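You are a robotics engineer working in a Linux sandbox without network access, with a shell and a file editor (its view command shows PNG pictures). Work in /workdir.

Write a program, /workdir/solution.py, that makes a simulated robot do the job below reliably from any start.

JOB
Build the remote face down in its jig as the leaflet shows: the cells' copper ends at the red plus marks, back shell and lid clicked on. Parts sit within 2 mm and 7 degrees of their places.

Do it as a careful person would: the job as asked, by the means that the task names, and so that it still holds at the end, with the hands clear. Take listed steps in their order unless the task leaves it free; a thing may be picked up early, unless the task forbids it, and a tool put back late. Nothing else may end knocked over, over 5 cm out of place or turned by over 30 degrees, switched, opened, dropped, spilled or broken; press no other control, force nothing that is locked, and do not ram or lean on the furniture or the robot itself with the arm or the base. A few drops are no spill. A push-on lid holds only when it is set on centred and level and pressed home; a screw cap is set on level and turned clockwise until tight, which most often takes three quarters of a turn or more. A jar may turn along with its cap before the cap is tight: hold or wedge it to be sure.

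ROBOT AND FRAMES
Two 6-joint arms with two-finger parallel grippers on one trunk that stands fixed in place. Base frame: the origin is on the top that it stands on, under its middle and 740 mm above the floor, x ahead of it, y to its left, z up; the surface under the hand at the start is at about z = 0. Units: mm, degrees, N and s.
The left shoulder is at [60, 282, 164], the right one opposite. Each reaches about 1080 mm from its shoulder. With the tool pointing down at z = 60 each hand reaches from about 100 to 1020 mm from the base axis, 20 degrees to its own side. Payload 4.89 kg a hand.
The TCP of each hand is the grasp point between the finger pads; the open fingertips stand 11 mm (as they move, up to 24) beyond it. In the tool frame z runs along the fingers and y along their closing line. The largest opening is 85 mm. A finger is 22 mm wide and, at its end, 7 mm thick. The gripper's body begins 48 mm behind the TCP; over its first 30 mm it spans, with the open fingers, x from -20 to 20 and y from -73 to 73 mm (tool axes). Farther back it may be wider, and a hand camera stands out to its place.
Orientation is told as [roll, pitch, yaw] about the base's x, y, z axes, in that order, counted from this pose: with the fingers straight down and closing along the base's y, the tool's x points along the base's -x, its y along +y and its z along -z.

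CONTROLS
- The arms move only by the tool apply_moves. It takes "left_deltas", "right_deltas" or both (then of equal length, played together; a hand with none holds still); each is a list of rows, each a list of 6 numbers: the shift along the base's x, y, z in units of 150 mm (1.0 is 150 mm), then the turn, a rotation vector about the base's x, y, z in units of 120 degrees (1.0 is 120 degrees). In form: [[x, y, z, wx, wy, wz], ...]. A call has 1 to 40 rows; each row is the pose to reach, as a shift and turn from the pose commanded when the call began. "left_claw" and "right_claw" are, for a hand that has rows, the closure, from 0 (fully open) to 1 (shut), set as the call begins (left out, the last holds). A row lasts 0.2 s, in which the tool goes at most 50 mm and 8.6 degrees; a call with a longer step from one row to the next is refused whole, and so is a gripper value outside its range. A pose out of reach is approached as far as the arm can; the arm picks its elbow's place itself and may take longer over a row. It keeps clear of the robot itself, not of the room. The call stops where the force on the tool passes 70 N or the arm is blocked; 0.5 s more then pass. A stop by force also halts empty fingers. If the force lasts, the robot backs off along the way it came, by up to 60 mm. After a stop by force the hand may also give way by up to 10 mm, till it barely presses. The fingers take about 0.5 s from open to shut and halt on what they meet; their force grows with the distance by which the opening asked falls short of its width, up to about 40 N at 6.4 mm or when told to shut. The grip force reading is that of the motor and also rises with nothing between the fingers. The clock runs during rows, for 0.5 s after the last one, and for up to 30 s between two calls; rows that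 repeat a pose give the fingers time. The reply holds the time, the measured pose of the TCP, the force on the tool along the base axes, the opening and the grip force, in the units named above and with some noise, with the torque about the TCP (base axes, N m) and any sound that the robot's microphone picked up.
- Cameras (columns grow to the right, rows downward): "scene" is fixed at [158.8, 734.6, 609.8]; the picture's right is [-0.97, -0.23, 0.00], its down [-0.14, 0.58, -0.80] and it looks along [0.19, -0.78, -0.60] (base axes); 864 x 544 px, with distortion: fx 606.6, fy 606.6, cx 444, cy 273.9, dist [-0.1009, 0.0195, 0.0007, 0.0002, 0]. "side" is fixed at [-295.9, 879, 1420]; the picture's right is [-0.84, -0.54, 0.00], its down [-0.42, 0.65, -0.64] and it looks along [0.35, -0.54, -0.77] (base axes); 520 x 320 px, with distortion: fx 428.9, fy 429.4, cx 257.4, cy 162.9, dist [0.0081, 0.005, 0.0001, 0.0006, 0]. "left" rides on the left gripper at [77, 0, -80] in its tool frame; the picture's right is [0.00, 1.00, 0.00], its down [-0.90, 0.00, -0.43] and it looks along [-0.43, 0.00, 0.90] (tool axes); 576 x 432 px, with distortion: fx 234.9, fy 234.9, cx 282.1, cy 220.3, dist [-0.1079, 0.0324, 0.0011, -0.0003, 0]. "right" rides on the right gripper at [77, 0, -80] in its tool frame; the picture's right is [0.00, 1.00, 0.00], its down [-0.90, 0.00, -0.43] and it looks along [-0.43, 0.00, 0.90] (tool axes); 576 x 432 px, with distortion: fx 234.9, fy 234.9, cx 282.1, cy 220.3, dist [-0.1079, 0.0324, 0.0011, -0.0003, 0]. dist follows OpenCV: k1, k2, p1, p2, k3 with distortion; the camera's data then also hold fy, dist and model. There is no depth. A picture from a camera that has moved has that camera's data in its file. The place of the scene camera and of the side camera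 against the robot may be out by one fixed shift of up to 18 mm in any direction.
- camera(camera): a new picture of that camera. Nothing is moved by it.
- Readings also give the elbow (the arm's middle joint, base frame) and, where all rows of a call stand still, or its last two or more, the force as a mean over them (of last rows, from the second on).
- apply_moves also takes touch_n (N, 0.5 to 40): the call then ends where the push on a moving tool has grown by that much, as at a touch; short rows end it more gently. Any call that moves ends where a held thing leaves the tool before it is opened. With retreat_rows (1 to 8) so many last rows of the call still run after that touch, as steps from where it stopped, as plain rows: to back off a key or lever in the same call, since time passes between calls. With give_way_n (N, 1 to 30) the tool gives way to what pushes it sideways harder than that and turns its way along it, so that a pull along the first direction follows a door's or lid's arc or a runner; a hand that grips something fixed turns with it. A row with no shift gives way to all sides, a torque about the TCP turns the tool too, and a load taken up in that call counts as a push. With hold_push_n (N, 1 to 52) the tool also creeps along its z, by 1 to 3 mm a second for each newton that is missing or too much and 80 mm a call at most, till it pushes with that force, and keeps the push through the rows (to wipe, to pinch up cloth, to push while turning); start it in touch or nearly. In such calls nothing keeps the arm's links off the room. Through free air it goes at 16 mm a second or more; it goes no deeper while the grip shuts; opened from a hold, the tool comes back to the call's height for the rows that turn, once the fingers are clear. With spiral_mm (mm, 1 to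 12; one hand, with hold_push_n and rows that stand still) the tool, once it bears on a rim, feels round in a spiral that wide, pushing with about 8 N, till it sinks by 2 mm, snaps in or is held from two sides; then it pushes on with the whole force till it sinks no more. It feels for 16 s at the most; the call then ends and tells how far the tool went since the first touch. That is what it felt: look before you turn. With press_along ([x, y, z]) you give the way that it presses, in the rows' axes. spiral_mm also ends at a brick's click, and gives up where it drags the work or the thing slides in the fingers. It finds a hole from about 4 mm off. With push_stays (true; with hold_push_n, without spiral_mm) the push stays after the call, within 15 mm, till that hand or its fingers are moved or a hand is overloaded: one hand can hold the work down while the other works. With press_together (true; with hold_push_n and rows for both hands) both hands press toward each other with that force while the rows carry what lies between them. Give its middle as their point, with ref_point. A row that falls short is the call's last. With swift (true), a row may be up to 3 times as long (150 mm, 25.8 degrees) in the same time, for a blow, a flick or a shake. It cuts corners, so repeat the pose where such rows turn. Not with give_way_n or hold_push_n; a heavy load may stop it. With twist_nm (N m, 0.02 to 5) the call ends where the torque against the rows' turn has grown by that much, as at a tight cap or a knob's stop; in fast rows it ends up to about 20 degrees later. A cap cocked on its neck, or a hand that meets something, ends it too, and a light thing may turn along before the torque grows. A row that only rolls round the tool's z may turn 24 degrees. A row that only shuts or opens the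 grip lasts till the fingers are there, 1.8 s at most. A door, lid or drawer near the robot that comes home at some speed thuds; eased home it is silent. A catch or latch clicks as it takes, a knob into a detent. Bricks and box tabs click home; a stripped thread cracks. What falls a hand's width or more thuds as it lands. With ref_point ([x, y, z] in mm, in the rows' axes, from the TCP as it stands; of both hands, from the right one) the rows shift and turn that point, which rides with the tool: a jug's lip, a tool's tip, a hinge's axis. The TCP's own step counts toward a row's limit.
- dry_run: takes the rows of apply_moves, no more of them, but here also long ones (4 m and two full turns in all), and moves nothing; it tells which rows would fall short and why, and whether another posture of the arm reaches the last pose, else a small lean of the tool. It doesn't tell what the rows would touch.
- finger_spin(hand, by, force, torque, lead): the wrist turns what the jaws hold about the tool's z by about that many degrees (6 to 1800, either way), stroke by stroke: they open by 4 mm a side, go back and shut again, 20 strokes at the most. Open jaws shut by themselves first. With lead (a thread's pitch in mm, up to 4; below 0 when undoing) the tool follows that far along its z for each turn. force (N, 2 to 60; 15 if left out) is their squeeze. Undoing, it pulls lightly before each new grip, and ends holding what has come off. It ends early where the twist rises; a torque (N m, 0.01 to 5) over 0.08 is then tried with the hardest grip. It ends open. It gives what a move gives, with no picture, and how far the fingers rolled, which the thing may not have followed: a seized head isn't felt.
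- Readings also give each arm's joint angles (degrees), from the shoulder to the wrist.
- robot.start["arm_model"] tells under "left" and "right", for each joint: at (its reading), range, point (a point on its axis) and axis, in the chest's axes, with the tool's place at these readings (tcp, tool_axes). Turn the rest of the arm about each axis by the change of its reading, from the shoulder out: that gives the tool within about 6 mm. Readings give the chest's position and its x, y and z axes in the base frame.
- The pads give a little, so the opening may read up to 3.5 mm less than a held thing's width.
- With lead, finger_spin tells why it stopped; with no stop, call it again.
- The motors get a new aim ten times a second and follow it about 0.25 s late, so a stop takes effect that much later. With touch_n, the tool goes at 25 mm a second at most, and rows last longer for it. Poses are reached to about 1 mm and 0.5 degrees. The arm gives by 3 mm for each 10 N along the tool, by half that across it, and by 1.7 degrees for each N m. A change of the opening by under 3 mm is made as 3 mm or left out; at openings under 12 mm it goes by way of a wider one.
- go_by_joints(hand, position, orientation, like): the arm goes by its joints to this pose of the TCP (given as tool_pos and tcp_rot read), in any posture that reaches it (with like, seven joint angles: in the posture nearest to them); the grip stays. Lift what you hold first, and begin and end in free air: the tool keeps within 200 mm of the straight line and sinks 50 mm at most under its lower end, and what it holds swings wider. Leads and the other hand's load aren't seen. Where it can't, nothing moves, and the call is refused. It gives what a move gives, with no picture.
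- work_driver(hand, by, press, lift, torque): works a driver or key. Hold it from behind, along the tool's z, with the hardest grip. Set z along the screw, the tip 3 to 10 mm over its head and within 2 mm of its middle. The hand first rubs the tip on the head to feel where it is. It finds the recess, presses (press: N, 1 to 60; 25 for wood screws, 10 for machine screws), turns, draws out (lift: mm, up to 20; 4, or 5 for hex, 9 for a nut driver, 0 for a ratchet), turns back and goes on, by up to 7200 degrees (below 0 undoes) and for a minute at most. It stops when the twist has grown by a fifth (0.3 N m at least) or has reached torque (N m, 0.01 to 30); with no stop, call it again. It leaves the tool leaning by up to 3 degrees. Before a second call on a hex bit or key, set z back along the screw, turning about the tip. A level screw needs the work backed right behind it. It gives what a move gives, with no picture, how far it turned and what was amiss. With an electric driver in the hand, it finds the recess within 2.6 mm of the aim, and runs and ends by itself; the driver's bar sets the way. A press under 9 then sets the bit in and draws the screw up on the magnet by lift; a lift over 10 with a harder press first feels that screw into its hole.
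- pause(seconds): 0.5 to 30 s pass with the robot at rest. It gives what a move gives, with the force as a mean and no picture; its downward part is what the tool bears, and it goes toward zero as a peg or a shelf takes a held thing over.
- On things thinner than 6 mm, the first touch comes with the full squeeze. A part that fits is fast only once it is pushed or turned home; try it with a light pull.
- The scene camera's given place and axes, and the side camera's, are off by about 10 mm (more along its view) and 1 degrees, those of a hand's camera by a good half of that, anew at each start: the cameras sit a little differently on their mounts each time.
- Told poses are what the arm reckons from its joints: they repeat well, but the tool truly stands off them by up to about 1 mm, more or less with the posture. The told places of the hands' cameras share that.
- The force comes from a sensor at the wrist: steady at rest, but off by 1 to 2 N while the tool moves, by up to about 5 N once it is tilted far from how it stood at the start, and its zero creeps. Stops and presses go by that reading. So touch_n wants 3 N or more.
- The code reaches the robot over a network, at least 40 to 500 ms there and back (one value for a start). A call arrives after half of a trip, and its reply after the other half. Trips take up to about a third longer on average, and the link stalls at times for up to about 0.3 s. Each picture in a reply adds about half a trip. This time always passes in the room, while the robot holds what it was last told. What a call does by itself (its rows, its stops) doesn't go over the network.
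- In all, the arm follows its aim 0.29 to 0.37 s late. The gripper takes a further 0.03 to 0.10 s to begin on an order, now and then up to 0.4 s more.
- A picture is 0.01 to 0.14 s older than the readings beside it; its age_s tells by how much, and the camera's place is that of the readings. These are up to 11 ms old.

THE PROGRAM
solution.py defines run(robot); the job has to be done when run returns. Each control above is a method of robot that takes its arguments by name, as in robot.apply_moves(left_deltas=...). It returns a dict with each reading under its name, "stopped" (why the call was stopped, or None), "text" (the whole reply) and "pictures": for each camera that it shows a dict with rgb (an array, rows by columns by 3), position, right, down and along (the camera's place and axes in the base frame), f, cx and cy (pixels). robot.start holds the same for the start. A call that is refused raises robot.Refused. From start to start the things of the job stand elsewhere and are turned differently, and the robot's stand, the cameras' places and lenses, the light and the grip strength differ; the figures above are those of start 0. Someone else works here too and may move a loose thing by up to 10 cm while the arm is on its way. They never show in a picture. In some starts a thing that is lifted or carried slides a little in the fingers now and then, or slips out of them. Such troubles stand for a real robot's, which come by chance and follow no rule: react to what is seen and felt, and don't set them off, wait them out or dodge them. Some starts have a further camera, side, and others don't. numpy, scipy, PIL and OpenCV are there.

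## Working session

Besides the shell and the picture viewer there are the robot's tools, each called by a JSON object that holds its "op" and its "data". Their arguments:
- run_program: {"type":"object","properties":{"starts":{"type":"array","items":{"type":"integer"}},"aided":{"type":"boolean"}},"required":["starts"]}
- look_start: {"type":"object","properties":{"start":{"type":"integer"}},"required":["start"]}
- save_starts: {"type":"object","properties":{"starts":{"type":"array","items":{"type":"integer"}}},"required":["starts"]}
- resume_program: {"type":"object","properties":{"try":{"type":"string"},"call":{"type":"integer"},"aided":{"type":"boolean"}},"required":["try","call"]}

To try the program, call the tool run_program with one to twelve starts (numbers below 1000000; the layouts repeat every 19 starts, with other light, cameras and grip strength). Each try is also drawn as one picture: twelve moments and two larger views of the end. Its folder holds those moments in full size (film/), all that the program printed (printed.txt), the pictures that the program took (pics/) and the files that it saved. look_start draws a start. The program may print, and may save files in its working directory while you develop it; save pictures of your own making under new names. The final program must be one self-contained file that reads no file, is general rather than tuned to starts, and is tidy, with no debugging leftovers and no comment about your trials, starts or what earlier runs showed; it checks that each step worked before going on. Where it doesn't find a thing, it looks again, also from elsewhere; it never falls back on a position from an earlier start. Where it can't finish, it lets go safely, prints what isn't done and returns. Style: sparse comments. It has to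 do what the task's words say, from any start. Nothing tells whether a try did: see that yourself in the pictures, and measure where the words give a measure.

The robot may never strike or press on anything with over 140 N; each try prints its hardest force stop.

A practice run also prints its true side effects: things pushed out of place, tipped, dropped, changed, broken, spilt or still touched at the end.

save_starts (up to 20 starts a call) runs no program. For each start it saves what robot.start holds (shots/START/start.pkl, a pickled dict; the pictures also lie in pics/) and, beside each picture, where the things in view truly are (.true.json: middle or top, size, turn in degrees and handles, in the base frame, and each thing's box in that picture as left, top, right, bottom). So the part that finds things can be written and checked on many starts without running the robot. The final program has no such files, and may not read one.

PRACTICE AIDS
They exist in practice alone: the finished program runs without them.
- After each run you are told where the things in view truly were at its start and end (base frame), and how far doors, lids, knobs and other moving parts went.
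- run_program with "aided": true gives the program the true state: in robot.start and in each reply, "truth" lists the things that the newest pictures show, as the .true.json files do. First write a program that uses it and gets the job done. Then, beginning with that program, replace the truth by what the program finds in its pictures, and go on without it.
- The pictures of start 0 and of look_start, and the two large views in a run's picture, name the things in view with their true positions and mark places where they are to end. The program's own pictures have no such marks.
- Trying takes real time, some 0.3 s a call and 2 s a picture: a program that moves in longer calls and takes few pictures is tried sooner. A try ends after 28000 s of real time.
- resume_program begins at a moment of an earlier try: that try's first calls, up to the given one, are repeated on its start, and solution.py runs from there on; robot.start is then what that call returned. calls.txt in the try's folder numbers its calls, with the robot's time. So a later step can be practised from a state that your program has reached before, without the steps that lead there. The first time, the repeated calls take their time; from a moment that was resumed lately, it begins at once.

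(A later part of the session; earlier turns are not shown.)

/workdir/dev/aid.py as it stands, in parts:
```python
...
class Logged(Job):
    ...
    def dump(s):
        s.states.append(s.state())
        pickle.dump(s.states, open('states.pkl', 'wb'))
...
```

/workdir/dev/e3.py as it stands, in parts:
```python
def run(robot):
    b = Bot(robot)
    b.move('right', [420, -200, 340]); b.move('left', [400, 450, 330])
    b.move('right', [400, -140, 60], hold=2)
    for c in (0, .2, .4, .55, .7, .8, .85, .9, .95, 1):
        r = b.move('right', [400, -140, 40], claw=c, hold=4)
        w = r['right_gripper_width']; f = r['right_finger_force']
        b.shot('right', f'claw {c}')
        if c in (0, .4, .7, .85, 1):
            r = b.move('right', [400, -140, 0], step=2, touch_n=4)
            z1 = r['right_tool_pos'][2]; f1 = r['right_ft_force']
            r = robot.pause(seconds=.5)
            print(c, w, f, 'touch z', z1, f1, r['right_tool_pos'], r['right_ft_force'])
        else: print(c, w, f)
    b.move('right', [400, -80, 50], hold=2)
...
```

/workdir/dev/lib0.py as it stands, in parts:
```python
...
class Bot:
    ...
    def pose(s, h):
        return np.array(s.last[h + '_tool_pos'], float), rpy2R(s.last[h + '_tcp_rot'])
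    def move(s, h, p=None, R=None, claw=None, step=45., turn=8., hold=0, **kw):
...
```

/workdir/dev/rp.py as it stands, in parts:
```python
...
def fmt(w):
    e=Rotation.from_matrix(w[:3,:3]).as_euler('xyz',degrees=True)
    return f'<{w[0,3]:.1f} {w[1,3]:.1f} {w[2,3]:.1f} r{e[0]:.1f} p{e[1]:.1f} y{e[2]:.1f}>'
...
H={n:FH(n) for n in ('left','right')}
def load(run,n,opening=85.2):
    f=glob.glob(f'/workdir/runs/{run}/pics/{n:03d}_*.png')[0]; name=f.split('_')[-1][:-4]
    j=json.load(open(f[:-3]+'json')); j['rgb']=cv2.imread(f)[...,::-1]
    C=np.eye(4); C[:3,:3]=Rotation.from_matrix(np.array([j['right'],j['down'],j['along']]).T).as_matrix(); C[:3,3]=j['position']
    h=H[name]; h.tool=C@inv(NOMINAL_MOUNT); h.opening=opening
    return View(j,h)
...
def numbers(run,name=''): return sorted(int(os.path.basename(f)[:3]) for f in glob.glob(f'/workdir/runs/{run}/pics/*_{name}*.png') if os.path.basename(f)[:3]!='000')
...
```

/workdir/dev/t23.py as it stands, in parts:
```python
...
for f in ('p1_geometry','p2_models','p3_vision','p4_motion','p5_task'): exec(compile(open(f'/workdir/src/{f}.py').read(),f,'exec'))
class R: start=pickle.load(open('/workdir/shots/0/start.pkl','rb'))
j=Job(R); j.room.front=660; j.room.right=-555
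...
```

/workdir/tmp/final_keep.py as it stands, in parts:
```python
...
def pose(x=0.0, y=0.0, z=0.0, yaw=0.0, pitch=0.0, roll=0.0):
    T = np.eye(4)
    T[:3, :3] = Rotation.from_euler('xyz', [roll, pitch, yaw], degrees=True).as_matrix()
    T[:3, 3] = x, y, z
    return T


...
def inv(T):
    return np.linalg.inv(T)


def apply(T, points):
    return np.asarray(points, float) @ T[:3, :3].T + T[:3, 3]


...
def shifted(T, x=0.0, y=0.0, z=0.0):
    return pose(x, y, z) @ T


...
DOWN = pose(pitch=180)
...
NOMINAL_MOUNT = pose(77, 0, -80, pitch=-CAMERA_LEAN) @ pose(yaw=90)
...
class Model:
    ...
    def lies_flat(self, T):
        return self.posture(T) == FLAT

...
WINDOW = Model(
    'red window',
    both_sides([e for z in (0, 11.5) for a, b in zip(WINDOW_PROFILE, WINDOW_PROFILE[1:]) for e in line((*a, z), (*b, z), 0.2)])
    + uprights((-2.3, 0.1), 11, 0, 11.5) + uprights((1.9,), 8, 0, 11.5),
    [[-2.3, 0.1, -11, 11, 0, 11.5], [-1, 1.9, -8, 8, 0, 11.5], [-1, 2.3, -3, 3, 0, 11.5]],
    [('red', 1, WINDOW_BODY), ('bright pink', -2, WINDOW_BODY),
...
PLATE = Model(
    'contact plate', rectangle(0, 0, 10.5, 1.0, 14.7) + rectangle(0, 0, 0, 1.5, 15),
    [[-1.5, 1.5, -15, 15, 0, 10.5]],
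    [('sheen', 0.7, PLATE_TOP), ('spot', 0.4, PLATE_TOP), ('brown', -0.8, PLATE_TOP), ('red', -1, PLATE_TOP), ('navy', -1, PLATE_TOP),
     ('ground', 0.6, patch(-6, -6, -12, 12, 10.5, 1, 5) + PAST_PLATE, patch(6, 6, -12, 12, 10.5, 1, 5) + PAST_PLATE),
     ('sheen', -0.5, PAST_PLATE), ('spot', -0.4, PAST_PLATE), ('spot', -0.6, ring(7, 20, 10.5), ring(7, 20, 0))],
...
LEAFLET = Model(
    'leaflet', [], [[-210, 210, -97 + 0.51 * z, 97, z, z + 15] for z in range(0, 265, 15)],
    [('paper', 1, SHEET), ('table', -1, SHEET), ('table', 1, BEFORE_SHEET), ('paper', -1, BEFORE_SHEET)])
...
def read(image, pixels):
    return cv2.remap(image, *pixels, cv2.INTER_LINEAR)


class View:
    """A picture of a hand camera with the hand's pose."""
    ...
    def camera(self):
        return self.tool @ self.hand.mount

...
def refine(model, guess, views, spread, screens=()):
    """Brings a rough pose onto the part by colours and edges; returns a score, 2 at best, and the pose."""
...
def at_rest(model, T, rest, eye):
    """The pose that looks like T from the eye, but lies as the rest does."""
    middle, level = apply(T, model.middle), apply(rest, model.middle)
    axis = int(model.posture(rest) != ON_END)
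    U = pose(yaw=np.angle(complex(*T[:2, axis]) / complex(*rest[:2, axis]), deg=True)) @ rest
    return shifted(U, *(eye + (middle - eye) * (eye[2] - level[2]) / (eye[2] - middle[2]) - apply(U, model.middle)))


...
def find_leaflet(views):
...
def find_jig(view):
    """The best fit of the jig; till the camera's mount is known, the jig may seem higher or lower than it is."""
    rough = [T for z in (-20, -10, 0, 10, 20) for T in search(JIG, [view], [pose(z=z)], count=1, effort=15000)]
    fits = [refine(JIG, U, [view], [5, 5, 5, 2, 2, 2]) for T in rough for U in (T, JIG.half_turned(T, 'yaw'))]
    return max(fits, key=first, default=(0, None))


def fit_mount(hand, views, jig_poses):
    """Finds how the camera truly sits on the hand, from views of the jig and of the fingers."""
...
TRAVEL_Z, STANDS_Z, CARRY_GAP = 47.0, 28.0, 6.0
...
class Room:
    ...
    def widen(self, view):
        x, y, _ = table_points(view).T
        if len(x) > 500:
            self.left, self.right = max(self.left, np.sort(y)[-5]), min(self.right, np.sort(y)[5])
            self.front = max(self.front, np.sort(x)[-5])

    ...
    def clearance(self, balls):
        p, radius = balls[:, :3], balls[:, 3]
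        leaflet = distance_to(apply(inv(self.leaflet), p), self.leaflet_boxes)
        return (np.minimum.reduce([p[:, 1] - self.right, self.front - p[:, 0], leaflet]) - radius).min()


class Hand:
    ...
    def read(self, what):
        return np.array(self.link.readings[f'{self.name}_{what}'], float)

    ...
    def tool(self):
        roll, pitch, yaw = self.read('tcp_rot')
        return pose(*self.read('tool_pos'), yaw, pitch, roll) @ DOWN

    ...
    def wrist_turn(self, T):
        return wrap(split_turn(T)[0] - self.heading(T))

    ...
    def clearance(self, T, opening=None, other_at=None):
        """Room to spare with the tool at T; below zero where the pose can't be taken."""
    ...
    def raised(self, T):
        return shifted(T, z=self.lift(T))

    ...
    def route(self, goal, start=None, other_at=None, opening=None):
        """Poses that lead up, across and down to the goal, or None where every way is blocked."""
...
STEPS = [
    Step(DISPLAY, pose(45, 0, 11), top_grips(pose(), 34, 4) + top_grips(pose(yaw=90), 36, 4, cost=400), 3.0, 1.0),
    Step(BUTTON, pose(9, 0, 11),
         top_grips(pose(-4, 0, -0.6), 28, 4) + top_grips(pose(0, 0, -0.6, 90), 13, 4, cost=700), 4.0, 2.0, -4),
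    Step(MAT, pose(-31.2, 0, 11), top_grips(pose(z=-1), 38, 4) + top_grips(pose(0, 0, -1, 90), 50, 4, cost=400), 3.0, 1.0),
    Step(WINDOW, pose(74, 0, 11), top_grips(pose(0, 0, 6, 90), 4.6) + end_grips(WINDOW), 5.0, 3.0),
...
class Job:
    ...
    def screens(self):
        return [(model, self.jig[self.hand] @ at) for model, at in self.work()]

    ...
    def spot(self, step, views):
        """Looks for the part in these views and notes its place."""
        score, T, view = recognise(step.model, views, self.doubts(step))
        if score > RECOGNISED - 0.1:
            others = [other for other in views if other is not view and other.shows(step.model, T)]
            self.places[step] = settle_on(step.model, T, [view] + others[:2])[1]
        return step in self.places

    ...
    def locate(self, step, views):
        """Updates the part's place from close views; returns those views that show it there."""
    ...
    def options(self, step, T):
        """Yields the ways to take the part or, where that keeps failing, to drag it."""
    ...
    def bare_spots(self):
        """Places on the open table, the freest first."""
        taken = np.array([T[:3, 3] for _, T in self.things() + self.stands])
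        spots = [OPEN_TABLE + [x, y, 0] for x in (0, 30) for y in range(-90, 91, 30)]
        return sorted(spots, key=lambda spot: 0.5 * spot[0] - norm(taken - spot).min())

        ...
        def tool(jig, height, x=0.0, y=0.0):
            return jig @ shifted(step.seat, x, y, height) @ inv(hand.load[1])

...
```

```bash
cd /workdir; cat >> dev/rp.py <<'E'
import pickle
class FR:
    class Refused(Exception): pass
    def __init__(s): s.start=pickle.load(open('/workdir/shots/0/start.pkl','rb'))
def put_tool(job,h,T,opening=None):
    job.link.readings[h.name+'_tool_pos']=T[:3,3].tolist(); job.link.readings[h.name+'_tcp_rot']=Rotation.from_matrix((T@DOWN)[:3,:3]).as_euler('xyz',degrees=True).tolist()
    if opening is not None: job.link.readings[h.name+'_gripper_width']=opening
def jview(job,run,n,opening=85.2):
    v=load(run,n,opening); h=getattr(job,v.hand.name); v.hand=h; put_tool(job,h,v.tool,opening); put_tool(job,h.other,h.other.rest,85.2); job.hand=h; return v
def rebuild(run):
    """the job's state after the survey, from the run's pictures"""
    job=Job(FR()); f=f'/workdir/tmp/state_{run}.pkl'
    if not os.path.exists(f):
        views=[]
        for name in ('right','left'):
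            ns=numbers(run,name)[:9]; h=getattr(job,name)
            job.room.widen(jview(job,run,ns[0]))
            vs=[jview(job,run,n) for n in ns[1:4]]
            job.jig[h],q=fit_mount(h,vs,[find_jig(v)[1] for v in vs]); print(name,ns,q)
            vs=[jview(job,run,n) for n in ns[4:9]]; job.room.widen(vs[-1]); views+=vs
        job.room.leaflet,job.room.leaflet_boxes=find_leaflet(views),LEAFLET.boxes
        for step in sorted(STEPS,key=lambda step:(step.model in (WINDOW,PLATE),-np.prod(step.model.high-step.model.low))): job.spot(step,views)
        s=job
        pickle.dump(dict(call=0,placed=0,hand='left',mounts={h.name:h.mount.tolist() for h in (s.left,s.right)},jig={h.name:T.tolist() for h,T in s.jig.items()},
            room=[float(s.room.left),float(s.room.right),float(s.room.front),s.room.leaflet.tolist()],places={STEPS.index(k):T.tolist() for k,T in s.places.items()}),open(f,'wb'))
    R=pickle.load(open(f,'rb'))
    for h in (job.left,job.right): h.mount=np.array(R['mounts'][h.name]); job.jig[h]=np.array(R['jig'][h.name])
    job.room.left,job.room.right,job.room.front=R['room'][:3]; job.room.leaflet=np.array(R['room'][3]); job.room.leaflet_boxes=LEAFLET.boxes
    job.places={STEPS[k]:np.array(T) for k,T in R['places'].items()}
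    job.stands=[(np.array([[-70,70,-70,70,0,STANDS_Z]]),pose(*T[:2,3])) for T in job.places.values() if T[2,3]>10]
    return job
def note(*w): print('  ',*[fmt(x) if isinstance(x,np.ndarray) and x.shape==(4,4) else f'{x:.2f}' if isinstance(x,(float,np.floating)) else x for x in w])
def show_options(job,step,T,n=6):
    for c,h,g,U,take,put in sorted(job.options(step,T),key=first)[:n]:
        print(f'     {c:.0f} {h.name} {g.use} w{g.width} gc{g.cost:.0f} take {fmt(take@DOWN)} room {min(h.clearance(shifted(V,z=z),g.width+14,h.other.rest) for V in (take,) for z in (0,40)):.0f}')
E
cat > dev/y2.py <<'E'
exec(open('/workdir/dev/rp.py').read())
run='040_start5716'; job=rebuild(run); job.placed=STEPS[:6]; st=STEPS[6]
for s in job.placed: job.places.pop(s,None)
print(job.room.left,job.room.right,job.room.front,fmt(job.room.leaflet),job.left.base,job.right.base)
for n in (242,248,253):
    v=jview(job,run,n); job.locate(st,[v]); show_options(job,st,job.places[st],4)
for n in (498,525):
    job.places[st]=pose(301,-487,1.5,-3,90)
    v=jview(job,run,n); job.locate(st,[v]); show_options(job,st,job.places[st],22)
E
time python dev/y2.py
```

```text
right [10, 13, 15, 18, 22, 25, 28, 32, 35] 0.8297999056001708
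left [40, 43, 45, 48, 52, 55, 58, 62, 65] 0.8235514297872089
   spot back shell 1.90 <327.8 -255.8 12.4 r0.9 p0.9 y-85.6>
   at <327.4 -256.0 12.8 r0.2 p0.2 y-85.6> 1
   spot circuit board 1.83 <266.9 187.8 16.2 r0.5 p0.1 y-98.2>
   at <267.0 187.8 16.5 r0.2 p-0.0 y-98.1> 0
   spot battery lid 1.73 <390.3 -442.5 0.4 r4.8 p2.3 y-66.7>
   at <388.4 -442.2 5.1 r0.5 p8.2 y-66.3> 2
   spot key mat 1.81 <197.7 243.0 17.3 r0.4 p-0.4 y81.7>
   at <199.2 242.0 19.6 r-0.2 p0.2 y81.9> 0
   spot display 1.87 <186.1 168.0 13.8 r-1.0 p-0.4 y-97.6>
   at <188.1 165.7 16.8 r0.0 p-0.5 y-97.8> 1
   spot cell 1.62 <250.0 -286.5 7.3 r-1.0 p3.6 y-87.2>
   at <254.1 -286.7 19.0 r0.0 p0.0 y-86.6> 2
   spot cell 1.48 <259.2 -371.3 11.7 r1.6 p-0.3 y-85.3>
   at <260.6 -371.6 18.9 r0.0 p-0.0 y-85.5> 1
   spot power button 1.84 <208.3 306.3 20.1 r-0.7 p0.3 y82.1>
   at <208.4 306.2 20.0 r-0.1 p0.1 y82.1> 1
   spot red window 1.73 <437.6 354.5 2.4 r-1.4 p-3.8 y102.7>
   at <438.7 354.5 0.1 r-0.0 p-0.3 y101.9> 1
   spot contact plate 1.33 <275.2 -446.6 4.9 r-25.3 p0.8 y15.3>
   at <274.6 -440.3 6.3 r24.0 p0.2 y2.5> 2
563.7275066461812 -660.4524068338987 747.0066911204945 <562.8 -145.0 0.0 r0.0 p0.0 y-72.7> [ 60. 420.] [  60. -420.]
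   seen 1.44 <277.3 -443.5 0.1 r2.9 p-0.0 y169.8>
   part <277.5 -442.7 -0.0 r-0.0 p-0.1 y170.9> 1
     474 left put w3 gc0 take <277.5 -442.7 28.9 r-0.1 p0.0 y-99.1> room 20
     530 left put w3 gc0 take <277.5 -442.7 28.9 r-0.1 p0.0 y-99.1> room 20
     554 left put w3 gc0 take <277.5 -442.7 28.9 r0.1 p-0.0 y80.9> room 20
     682 left put w3 gc0 take <277.5 -442.7 28.9 r0.1 p-0.0 y80.9> room 20
   seen 1.44 <276.3 -437.6 5.7 r26.3 p-2.4 y0.3>
   part <275.8 -438.1 6.0 r24.0 p-0.1 y0.3> 1
     588 right put w3 gc0 take <275.8 -449.8 32.4 r-0.1 p-24.0 y90.3> room 28
     669 right put w3 gc0 take <275.8 -449.8 32.4 r-0.1 p-24.0 y90.3> room 28
     701 right put w3 gc0 take <275.8 -449.8 32.4 r0.1 p24.0 y-89.7> room 3
     786 right put w3 gc0 take <275.8 -449.8 32.4 r0.1 p24.0 y-89.7> room 3
   seen 1.49 <275.9 -438.4 4.3 r21.8 p-1.4 y-1.1>
   part <277.1 -440.1 0.0 r-0.0 p0.1 y-8.6> 1
     472 left put w3 gc0 take <277.2 -440.1 28.9 r-0.1 p-0.0 y-98.6> room 19
     531 left put w3 gc0 take <277.2 -440.1 28.9 r-0.1 p-0.0 y-98.6> room 19
     555 left put w3 gc0 take <277.2 -440.1 28.9 r0.1 p0.0 y81.4> room 19
     682 left put w3 gc0 take <277.2 -440.1 28.9 r0.1 p0.0 y81.4> room 19
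   seen 1.18 <327.1 -461.7 -9.9 r125.6 p89.2 y-58.7>
   part <314.3 -465.7 1.5 r-8.1 p90.0 y-12.2> 1
     348 right hand over w30.0 gc0 take <307.8 -465.2 23.8 r-0.0 p-0.0 y-4.1> room 39
     357 right hand over w30.0 gc0 take <307.8 -465.2 23.8 r-0.0 p-0.0 y-4.1> room 39
     2444 right drag w0.0 gc0 take <319.5 -466.1 27.0 r-0.0 p-0.0 y-45.0> room 50
     2517 right drag w0.0 gc0 take <319.5 -466.1 27.0 r-0.0 p-0.0 y-0.0> room 51
     2534 right drag w0.0 gc0 take <319.5 -466.1 27.0 r0.0 p-0.0 y-90.0> room 51
     2607 right drag w0.0 gc0 take <319.5 -466.1 27.0 r0.0 p0.0 y45.0> room 51
     2624 right drag w0.0 gc0 take <319.5 -466.1 27.0 r0.0 p0.0 y-135.0> room 51
     2697 right drag w0.0 gc0 take <319.5 -466.1 27.0 r0.0 p-0.0 y90.0> room 51
     2714 right drag w0.0 gc0 take <319.5 -466.1 27.0 r0.0 p-0.0 y180.0> room 51
     3042 right drag w0.0 gc600 take <329.6 -476.1 27.0 r0.0 p15.0 y-45.0> room 51
     3098 right drag w0.0 gc600 take <333.7 -466.1 27.0 r0.0 p15.0 y-0.0> room 75
     3109 right drag w0.0 gc600 take <319.5 -480.3 27.0 r0.0 p15.0 y-90.0> room 64
     3167 right drag w0.0 gc600 take <319.5 -451.9 27.0 r0.0 p-15.0 y-90.0> room 39
     3173 right drag w0.0 gc600 take <329.6 -456.0 27.0 r-0.0 p15.0 y45.0> room 79
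     3182 right drag w0.0 gc600 take <309.5 -476.1 27.0 r0.0 p15.0 y-135.0> room 23
     3250 right drag w0.0 gc600 take <309.5 -476.1 27.0 r0.0 p-15.0 y45.0> room 23
     3258 right drag w0.0 gc600 take <329.6 -456.0 27.0 r0.0 p-15.0 y-135.0> room 39
     3264 right drag w0.0 gc600 take <319.5 -451.9 27.0 r-0.0 p15.0 y90.0> room 39
     3280 left drag w0.0 gc600 take <309.5 -456.0 27.0 r0.0 p-15.0 y-45.0> room 16
     3289 left drag w0.0 gc600 take <319.5 -451.9 27.0 r0.0 p-15.0 y-90.0> room 39
     3322 right drag w0.0 gc600 take <319.5 -480.3 27.0 r0.0 p-15.0 y90.0> room 39
     3333 right drag w0.0 gc600 take <333.7 -466.1 27.0 r0.0 p-15.0 y180.0> room 39
   seen 1.46 <307.5 -475.3 -8.7 r118.3 p85.0 y117.0>
   part <302.6 -477.1 1.4 r171.6 p89.9 y168.0> 1
     354 right hand over w30.0 gc0 take <296.2 -476.7 23.8 r0.0 p0.1 y-3.6> room 33
     361 right hand over w30.0 gc0 take <296.2 -476.7 23.8 r0.0 p0.1 y-3.6> room 33
     2437 right drag w0.0 gc0 take <307.9 -477.4 26.9 r0.0 p-0.0 y-45.0> room 40
     2526 right drag w0.0 gc0 take <307.9 -477.4 26.9 r-0.0 p-0.0 y-0.0> room 44
     2527 right drag w0.0 gc0 take <307.9 -477.4 26.9 r0.0 p-0.0 y-90.0> room 44
     2616 right drag w0.0 gc0 take <307.9 -477.4 26.9 r0.0 p-0.0 y45.0> room 44
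     2617 right drag w0.0 gc0 take <307.9 -477.4 26.9 r0.0 p0.0 y-135.0> room 44
     2706 right drag w0.0 gc0 take <307.9 -477.4 26.9 r0.0 p-0.0 y90.0> room 44
     2707 right drag w0.0 gc0 take <307.9 -477.4 26.9 r0.0 p-0.0 y180.0> room 44
     3037 right drag w0.0 gc600 take <317.9 -487.5 26.9 r-0.0 p15.0 y-45.0> room 49
     3103 right drag w0.0 gc600 take <307.9 -491.6 26.9 r0.0 p15.0 y-90.0> room 58
     3104 right drag w0.0 gc600 take <322.1 -477.4 26.9 r0.0 p15.0 y0.0> room 72
     3160 right drag w0.0 gc600 take <307.9 -463.2 26.9 r0.0 p-15.0 y-90.0> room 27
     3180 right drag w0.0 gc600 take <317.9 -467.4 26.9 r-0.0 p15.0 y45.0> room 79
     3252 right drag w0.0 gc600 take <317.9 -467.4 26.9 r0.0 p-15.0 y-135.0> room 39
     3273 right drag w0.0 gc600 take <307.9 -463.2 26.9 r-0.0 p15.0 y90.0> room 27
     3288 left drag w0.0 gc600 take <307.9 -463.2 26.9 r0.0 p-15.0 y-90.0> room 36
     3328 right drag w0.0 gc600 take <322.1 -477.4 26.9 r0.0 p-15.0 y180.0> room 39
     3330 right drag w0.0 gc600 take <307.9 -491.6 26.9 r0.0 p-15.0 y90.0> room 39
     3383 left drag w0.0 gc600 take <317.9 -467.4 26.9 r0.0 p-15.0 y-135.0> room 39
     3394 left drag w0.0 gc600 take <297.8 -467.4 26.9 r0.0 p-15.0 y-45.0> room 9
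     3449 left drag w0.0 gc600 take <317.9 -467.4 26.9 r-0.0 p15.0 y45.0> room 62
real	0m50.184s
user	1m10.805s
sys	0m0.663s
```

```bash
cd /workdir; cat > dev/ls.py <<'E'
exec(open('/workdir/dev/rp.py').read())
run=sys.argv[1]; out=[]
for n in numbers(run)[18:]:
    f=glob.glob(f'/workdir/runs/{run}/pics/{n:03d}_*.json')[0]; j=json.load(open(f))
    C=np.eye(4); C[:3,:3]=np.array([j['right'],j['down'],j['along']]).T; C[:3,3]=j['position']; T=C@inv(NOMINAL_MOUNT)
    out.append(f"{n}{f.split('_')[-1][0]}({T[0,3]:.0f},{T[1,3]:.0f},{T[2,3]:.0f})")
print(' '.join(out))
E
python dev/ls.py 040_start5718
```

```text
72l(244,214,71) 76l(245,212,60) 82l(244,213,57) 85l(229,-39,46) 96l(228,-40,71) 102r(193,351,71) 106r(194,351,61) 111r(192,351,62) 114r(228,0,48) 125r(228,-0,72) 129r(217,286,72) 133r(217,287,59) 139r(216,287,60) 141r(229,37,47) 152r(228,36,71) 156r(348,178,73) 160r(345,180,61) 163r(348,177,61) 169r(348,177,65) 171r(228,-69,53) 182r(227,-68,73) 186r(305,269,72) 190r(304,269,62) 195r(304,269,62) 197r(228,3,55) 208r(228,3,72) 213r(343,-210,71) 216r(344,-210,61) 222r(343,-210,65) 224r(228,-1,57) 241r(227,-0,72) 245r(263,-102,71) 249r(264,-118,63) 252r(258,-118,63) 258r(261,-118,69) 260r(228,73,66) 265r(228,74,65) 271r(228,73,64) 276r(227,74,65) 281r(227,73,64) 288r(227,74,66) 293r(228,73,65) 299r(227,73,65) 304r(227,73,64) 310r(228,73,64) 316r(228,73,66) 321r(227,73,65) 327r(227,73,64) 332r(227,73,64) 338r(227,74,65) 344r(228,73,66) 349r(228,74,64) 355r(228,73,65) 360r(227,74,64) 365r(227,73,65) 372r(228,73,66) 377r(228,74,65) 382r(227,73,66) 388r(228,73,64) 393r(227,73,64) 399r(228,74,66) 405r(227,74,64) 410r(228,73,64) 415r(228,74,64) 420r(228,73,65) 427r(228,73,66) 432r(227,74,64) 437r(228,73,65) 442r(227,74,65) 448r(227,73,65) 454r(227,73,66) 459r(227,74,64) 464r(227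,74,64) 470r(227,74,64) 475r(227,73,64) 481r(227,74,66) 486r(227,73,65) 492r(227,73,64) 497r(227,74,64) 502r(228,73,65) 508r(227,73,66) 513r(227,74,65) 519r(227,73,64) 524r(227,74,65) 529r(227,74,64) 535r(227,73,65) 541r(227,74,65) 546r(227,73,65) 551r(228,73,65) 556r(227,74,64) 563r(227,73,65) 568r(227,73,65) 573r(227,74,64) 578r(227,73,64) 583r(227,73,65) 590r(227,74,65) 595r(228,73,65) 600r(227,73,65) 605r(227,74,64) 610r(227,74,65) 617r(228,73,65) 622r(227,73,65) 627r(227,73,65) 632r(227,73,64) 643r(228,73,72) 644r(228,73,72) 649r(269,-230,71) 652r(268,-229,62) 657r(268,-230,61) 659r(238,49,65) 669r(238,49,73) 670r(238,49,73) 679l(268,-316,71) 682l(274,-320,60) 685l(267,-316,60) 691l(267,-316,61) 694l(219,48,65) 704l(218,48,71) 709r(336,-473,72) 712r(337,-473,59) 717r(337,-473,63) 720r(228,52,60) 732r(228,51,72)
```

```bash
cd /workdir; python - <<'E'
import cv2,numpy as np
R='runs/040_start5718/pics/'
def crop(n,x0,y0,w,h,s):
    im=cv2.imread(R+f'{n:03d}_right.png')[y0:y0+h,x0:x0+w]
    im=cv2.resize(im,None,fx=s,fy=s,interpolation=cv2.INTER_CUBIC)
    im=np.clip(im.astype(float)*1.4,0,255).astype(np.uint8)
    cv2.putText(im,str(n),(5,18),0,0.6,(0,255,255),2); return im
ims=[crop(n,205,185,150,150,3) for n in (245,249,252,258,260,265,632,643)]
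cv2.imwrite('tmp/a.png',np.vstack([np.hstack(ims[:4]),np.hstack(ims[4:])]))
E
cat > dev/y3.py <<'E'
exec(open('/workdir/dev/rp.py').read())
run='040_start5718'; _n=note; note=lambda *a:None; job=rebuild(run); note=_n; job.placed=STEPS[:6]; st=STEPS[6]
for s in job.placed: job.places.pop(s,None)
print(fmt(job.room.leaflet),fmt(job.places[st]))
vs=[]
for n,o in ((245,85.2),(249,19),(252,19)):
    v=jview(job,run,n,o); print(n,fmt(v.tool@DOWN)); vs=job.locate(st,vs+[v])
for n in (258,260,265):
    v=jview(job,run,n,2.8); print(n,fmt(v.tool@DOWN))
h=job.hand; h.grip=st.grips[0]; h.load=(PLATE,inv(h.tool)@shifted(job.jig[h]@st.seat,z=15))
for spot in job.bare_spots():
    goal=shifted(h.tool,*spot-apply(h.tool@h.load[1],PLATE.middle))
    print(spot,h.clearance(h.raised(goal)),h.route(h.raised(goal)) is not None, h.wrist_turn(goal))
E
python dev/y3.py
```

```text
right [10, 13, 15, 18, 22, 25, 29, 32, 36] 0.7268432868554431
left [41, 43, 46, 49, 53, 56, 60, 63, 67] 0.8110033841535759
<518.9 87.8 0.0 r0.0 p0.0 y-90.3> <248.3 -115.4 3.4 r-5.1 p28.4 y34.4>
245 <262.9 -101.6 71.1 r0.4 p0.1 y13.8>
   seen 1.17 <256.7 -110.6 3.1 r25.0 p0.4 y51.9>
   part <255.0 -110.3 6.0 r24.0 p-0.0 y51.3> 1
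249 <263.7 -117.7 62.9 r-0.3 p24.0 y-39.0>
   seen 1.57 <253.4 -107.8 9.3 r24.1 p-3.3 y37.9>
   joint 1.28 1.54
   part <253.4 -108.6 7.0 r24.7 p-0.5 y39.0> 1
252 <258.0 -118.4 63.2 r3.7 p23.2 y-50.8>
   seen 1.45 <258.4 -114.0 1.8 r-23.2 p-1.6 y37.9>
   joint 1.47 1.44
   part <253.7 -108.6 6.0 r24.0 p-0.6 y38.8> 2
258 <261.3 -117.9 68.8 r0.7 p23.9 y-50.9>
260 <228.2 73.3 65.9 r-0.1 p0.1 y0.0>
265 <227.7 73.6 65.3 r0.3 p-0.4 y-0.5>
[435.  90.   0.] -9.867657731034777 False -42.00020535970995
[435.  60.   0.] -9.991696047731873 False -39.835817997914035
[435.  30.   0.] -10.114148448290742 False -37.50731447758679
[435.   0.   0.] -10.23502545032967 False -35.0012257416152
[405.  90.   0.] 7.390873871318012 True -43.909607048083956
[435. -30.   0.] -10.352963865229665 False -32.303924586849035
[405.  60.   0.] 7.252961474453647 True -41.743184409440374
[405. -30.   0.] 6.841276456710444 True -34.1207096363903
[405.  30.   0.] 7.11538180892126 True -39.40072027438271
[405.   0.   0.] 6.978148637924406 True -36.86566141548181
[405. -60.   0.] 6.704780539039868 True -31.14830393714496
[435. -60.   0.] -10.46755310147124 False -29.402134119380122
[435. -90.   0.] -10.578317682769047 False -26.283659853856875
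[405. -90.   0.] 6.56867698697598 True -27.931384819002318
```

View /workdir/tmp/a.png

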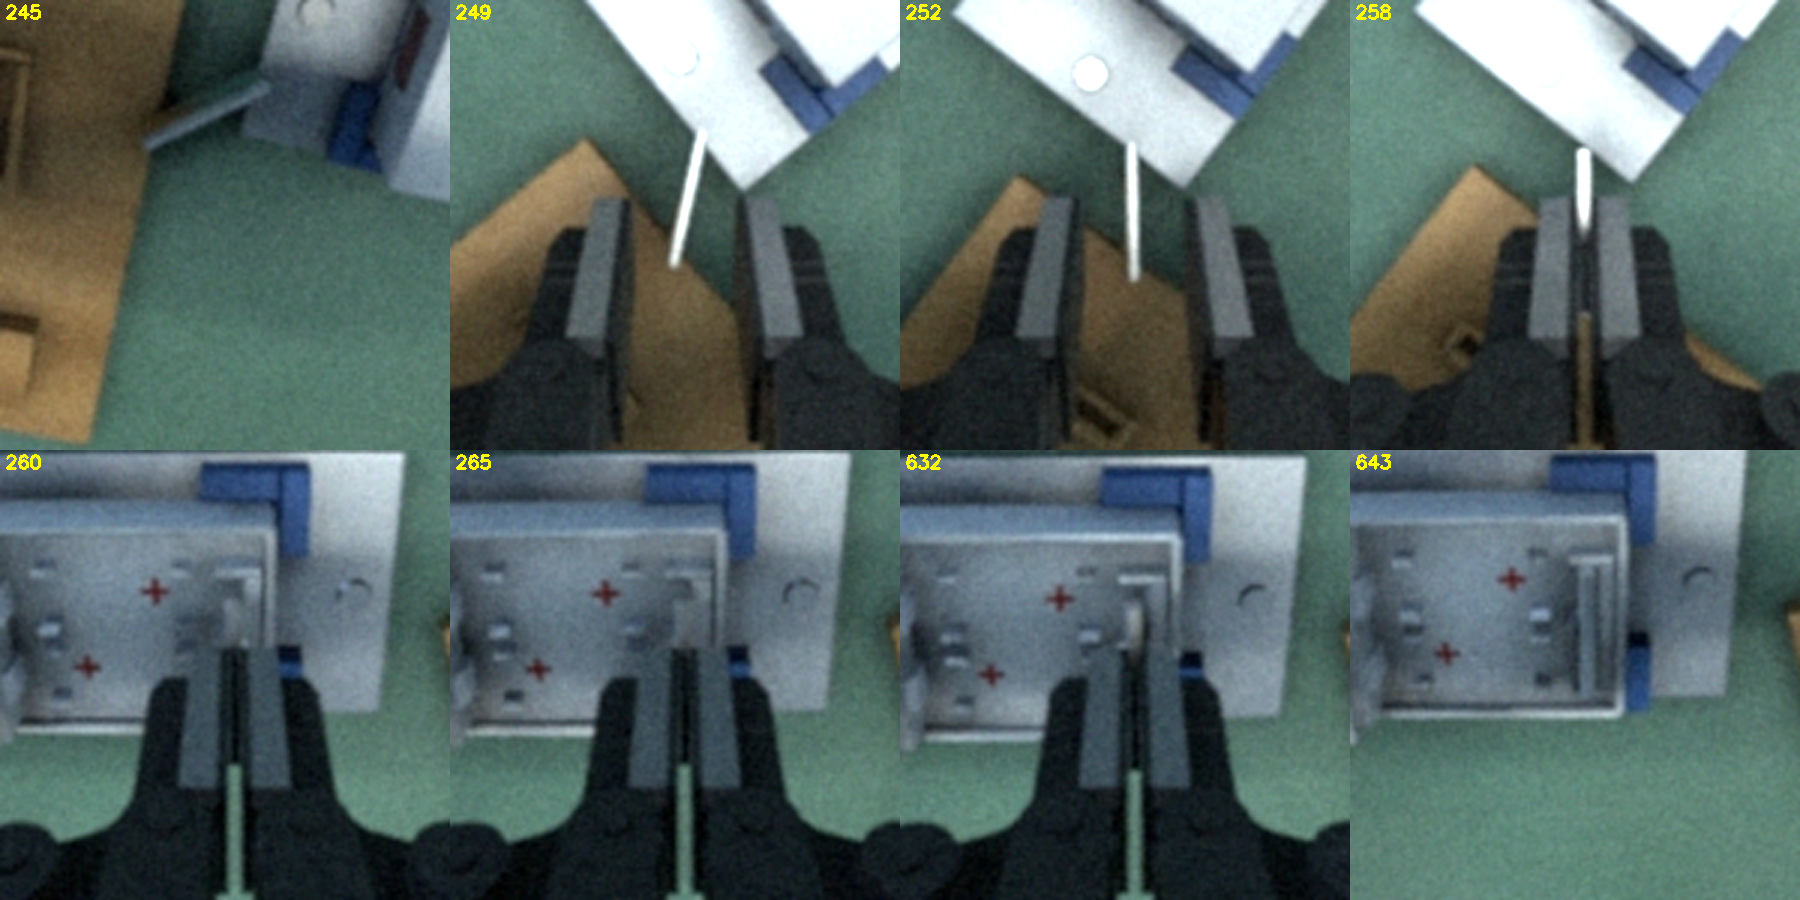

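```bash
cd /workdir; cat > dev/y4.py <<'E'
exec(open('/workdir/dev/rp.py').read())
def scan(views,guess,screens,tag):
    eye=views[0].camera[:3,3]; out=[]
    for z,r in [(0,0),(4.6,0),(8,0)]+[(6.3,7),(6.3,-7)]+[(15*np.sin(np.radians(abs(r))),r) for r in (-30,-24,-18,-12,12,18,24,30)]:
        s,T=refine(PLATE,at_rest(PLATE,guess,pose(z=z,roll=r),eye),views,[2,2,0.4,0.4,0.4,3],screens)
        out.append((s,z,r))
    print(tag,' '.join(f'{s:.2f}(z{z:.0f} r{r})' for s,z,r in sorted(out,reverse=True)[:5]))
run='040_start5718'; note=lambda *a:None; job=rebuild(run); job.placed=STEPS[:6]; st=STEPS[6]
a,b,c=(jview(job,run,n,o) for n,o in ((245,85.2),(249,19),(252,19)))
G=pose(253.7,-108.6,6,38.8,0,24)
for vs,t in (([a],'a'),([b],'b'),([b,a],'ba'),([c,a],'ca')): scan(vs,G,job.screens(),t)
# logged runs
for d in sorted(glob.glob('/workdir/runs/03[58]_*/shots.pkl')):
    S=pickle.load(open(d,'rb')); sh=[s for s in S['shots'] if s['step']==6 and s['tag'] in('aside','hover')]
    if len(sh)<2: continue
    vs=[]
    for s in sh[:2]:
        h=H[s['name']]; h.tool,h.opening,h.mount=s['tool'],s['opening'],S['mounts'][s['name']]; vs.append(View(s['picture'],h))
    nxt=[s for s in S['shots'] if s['call']>sh[1]['call']][0]; G=nxt['places'].get(6)
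    if G is None or PLATE.lies_flat(G) or sh[0]['name']!=sh[1]['name']: continue
    scan(vs[::-1],G,[],d.split('/')[-2]+fmt(G))
E
time python dev/y4.py
```

```text
a 1.31(z6 r24) 1.31(z3 r12) 1.29(z5 r18) 1.29(z6 r7) 1.27(z8 r0)
b 1.52(z5 r18) 1.51(z6 r24) 1.50(z3 r12) 1.49(z0 r0) 1.49(z7 r30)
ba 1.32(z6 r-7) 1.28(z8 r0) 1.23(z6 r-24) 1.20(z5 r-18) 1.20(z5 r0)
ca 1.27(z6 r-7) 1.25(z8 r0) 1.19(z6 r7) 1.19(z6 r-24) 1.18(z5 r0)
035_start1908<445.0 -118.3 0.2 r-0.0 p-0.1 y154.8> 1.63(z0 r0) 1.39(z3 r-12) 1.39(z3 r12) 1.32(z5 r18) 1.26(z5 r-18)
035_start1909<262.6 117.1 0.0 r-0.1 p0.1 y85.5> 1.62(z0 r0) 1.36(z3 r12) 1.31(z3 r-12) 1.26(z5 r0) 1.22(z5 r18)
035_start1911<434.2 -149.6 -0.5 r-0.0 p-0.1 y114.2> 1.54(z0 r0) 1.27(z3 r12) 1.17(z3 r-12) 1.12(z5 r18) 1.10(z5 r-18)
035_start1912<169.5 -269.5 0.2 r-0.0 p0.3 y138.4> 1.47(z0 r0) 1.27(z3 r12) 1.22(z3 r-12) 1.20(z6 r24) 1.20(z5 r18)
035_start1913<146.0 -79.6 -0.4 r0.0 p0.0 y172.9> 1.51(z0 r0) 1.17(z3 r12) 1.17(z3 r-12) 1.10(z8 r0) 1.09(z5 r0)
035_start1914<480.9 -338.9 0.0 r-0.0 p0.0 y139.0> 1.51(z0 r0) 1.18(z3 r12) 1.13(z3 r-12) 1.07(z5 r-18) 1.07(z5 r18)
035_start1915<435.1 -32.7 -0.6 r-0.0 p-0.1 y111.8> 1.66(z0 r0) 1.32(z3 r12) 1.31(z3 r-12) 1.25(z5 r0) 1.19(z5 r18)
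038_start1916<274.7 -439.5 6.2 r24.2 p0.1 y3.2> 1.53(z6 r24) 1.50(z7 r30) 1.38(z5 r18) 1.23(z3 r12) 1.17(z6 r7)
038_start1917<370.0 -140.0 0.1 r-0.0 p-0.2 y-2.8> 1.55(z0 r0) 1.29(z3 r-12) 1.23(z3 r12) 1.19(z5 r0) 1.16(z5 r-18)
038_start1918<254.2 -110.4 6.3 r-6.8 p0.4 y38.0> 1.42(z6 r-7) 1.33(z5 r0) 1.31(z8 r0) 1.29(z6 r7) 1.26(z5 r-18)
038_start1919<140.2 -91.1 0.1 r-0.0 p0.0 y158.7> 1.61(z0 r0) 1.36(z3 r12) 1.30(z3 r-12) 1.24(z5 r18) 1.22(z5 r0)
038_start1922<390.0 -10.6 -0.1 r-0.0 p0.0 y75.7> 1.61(z0 r0) 1.38(z3 r12) 1.29(z5 r18) 1.27(z3 r-12) 1.26(z5 r0)
038_start1929<396.9 -263.3 0.3 r-0.0 p-0.0 y171.2> 1.43(z0 r0) 1.23(z3 r-12) 1.22(z3 r12) 1.15(z5 r0) 1.11(z5 r-18)
038_start1931<168.2 -269.6 -0.3 r-0.0 p0.3 y137.8> 1.47(z0 r0) 1.33(z3 r12) 1.33(z3 r-12) 1.30(z5 r18) 1.27(z5 r0)
real	0m19.760s
user	0m18.757s
sys	0m0.896s
```

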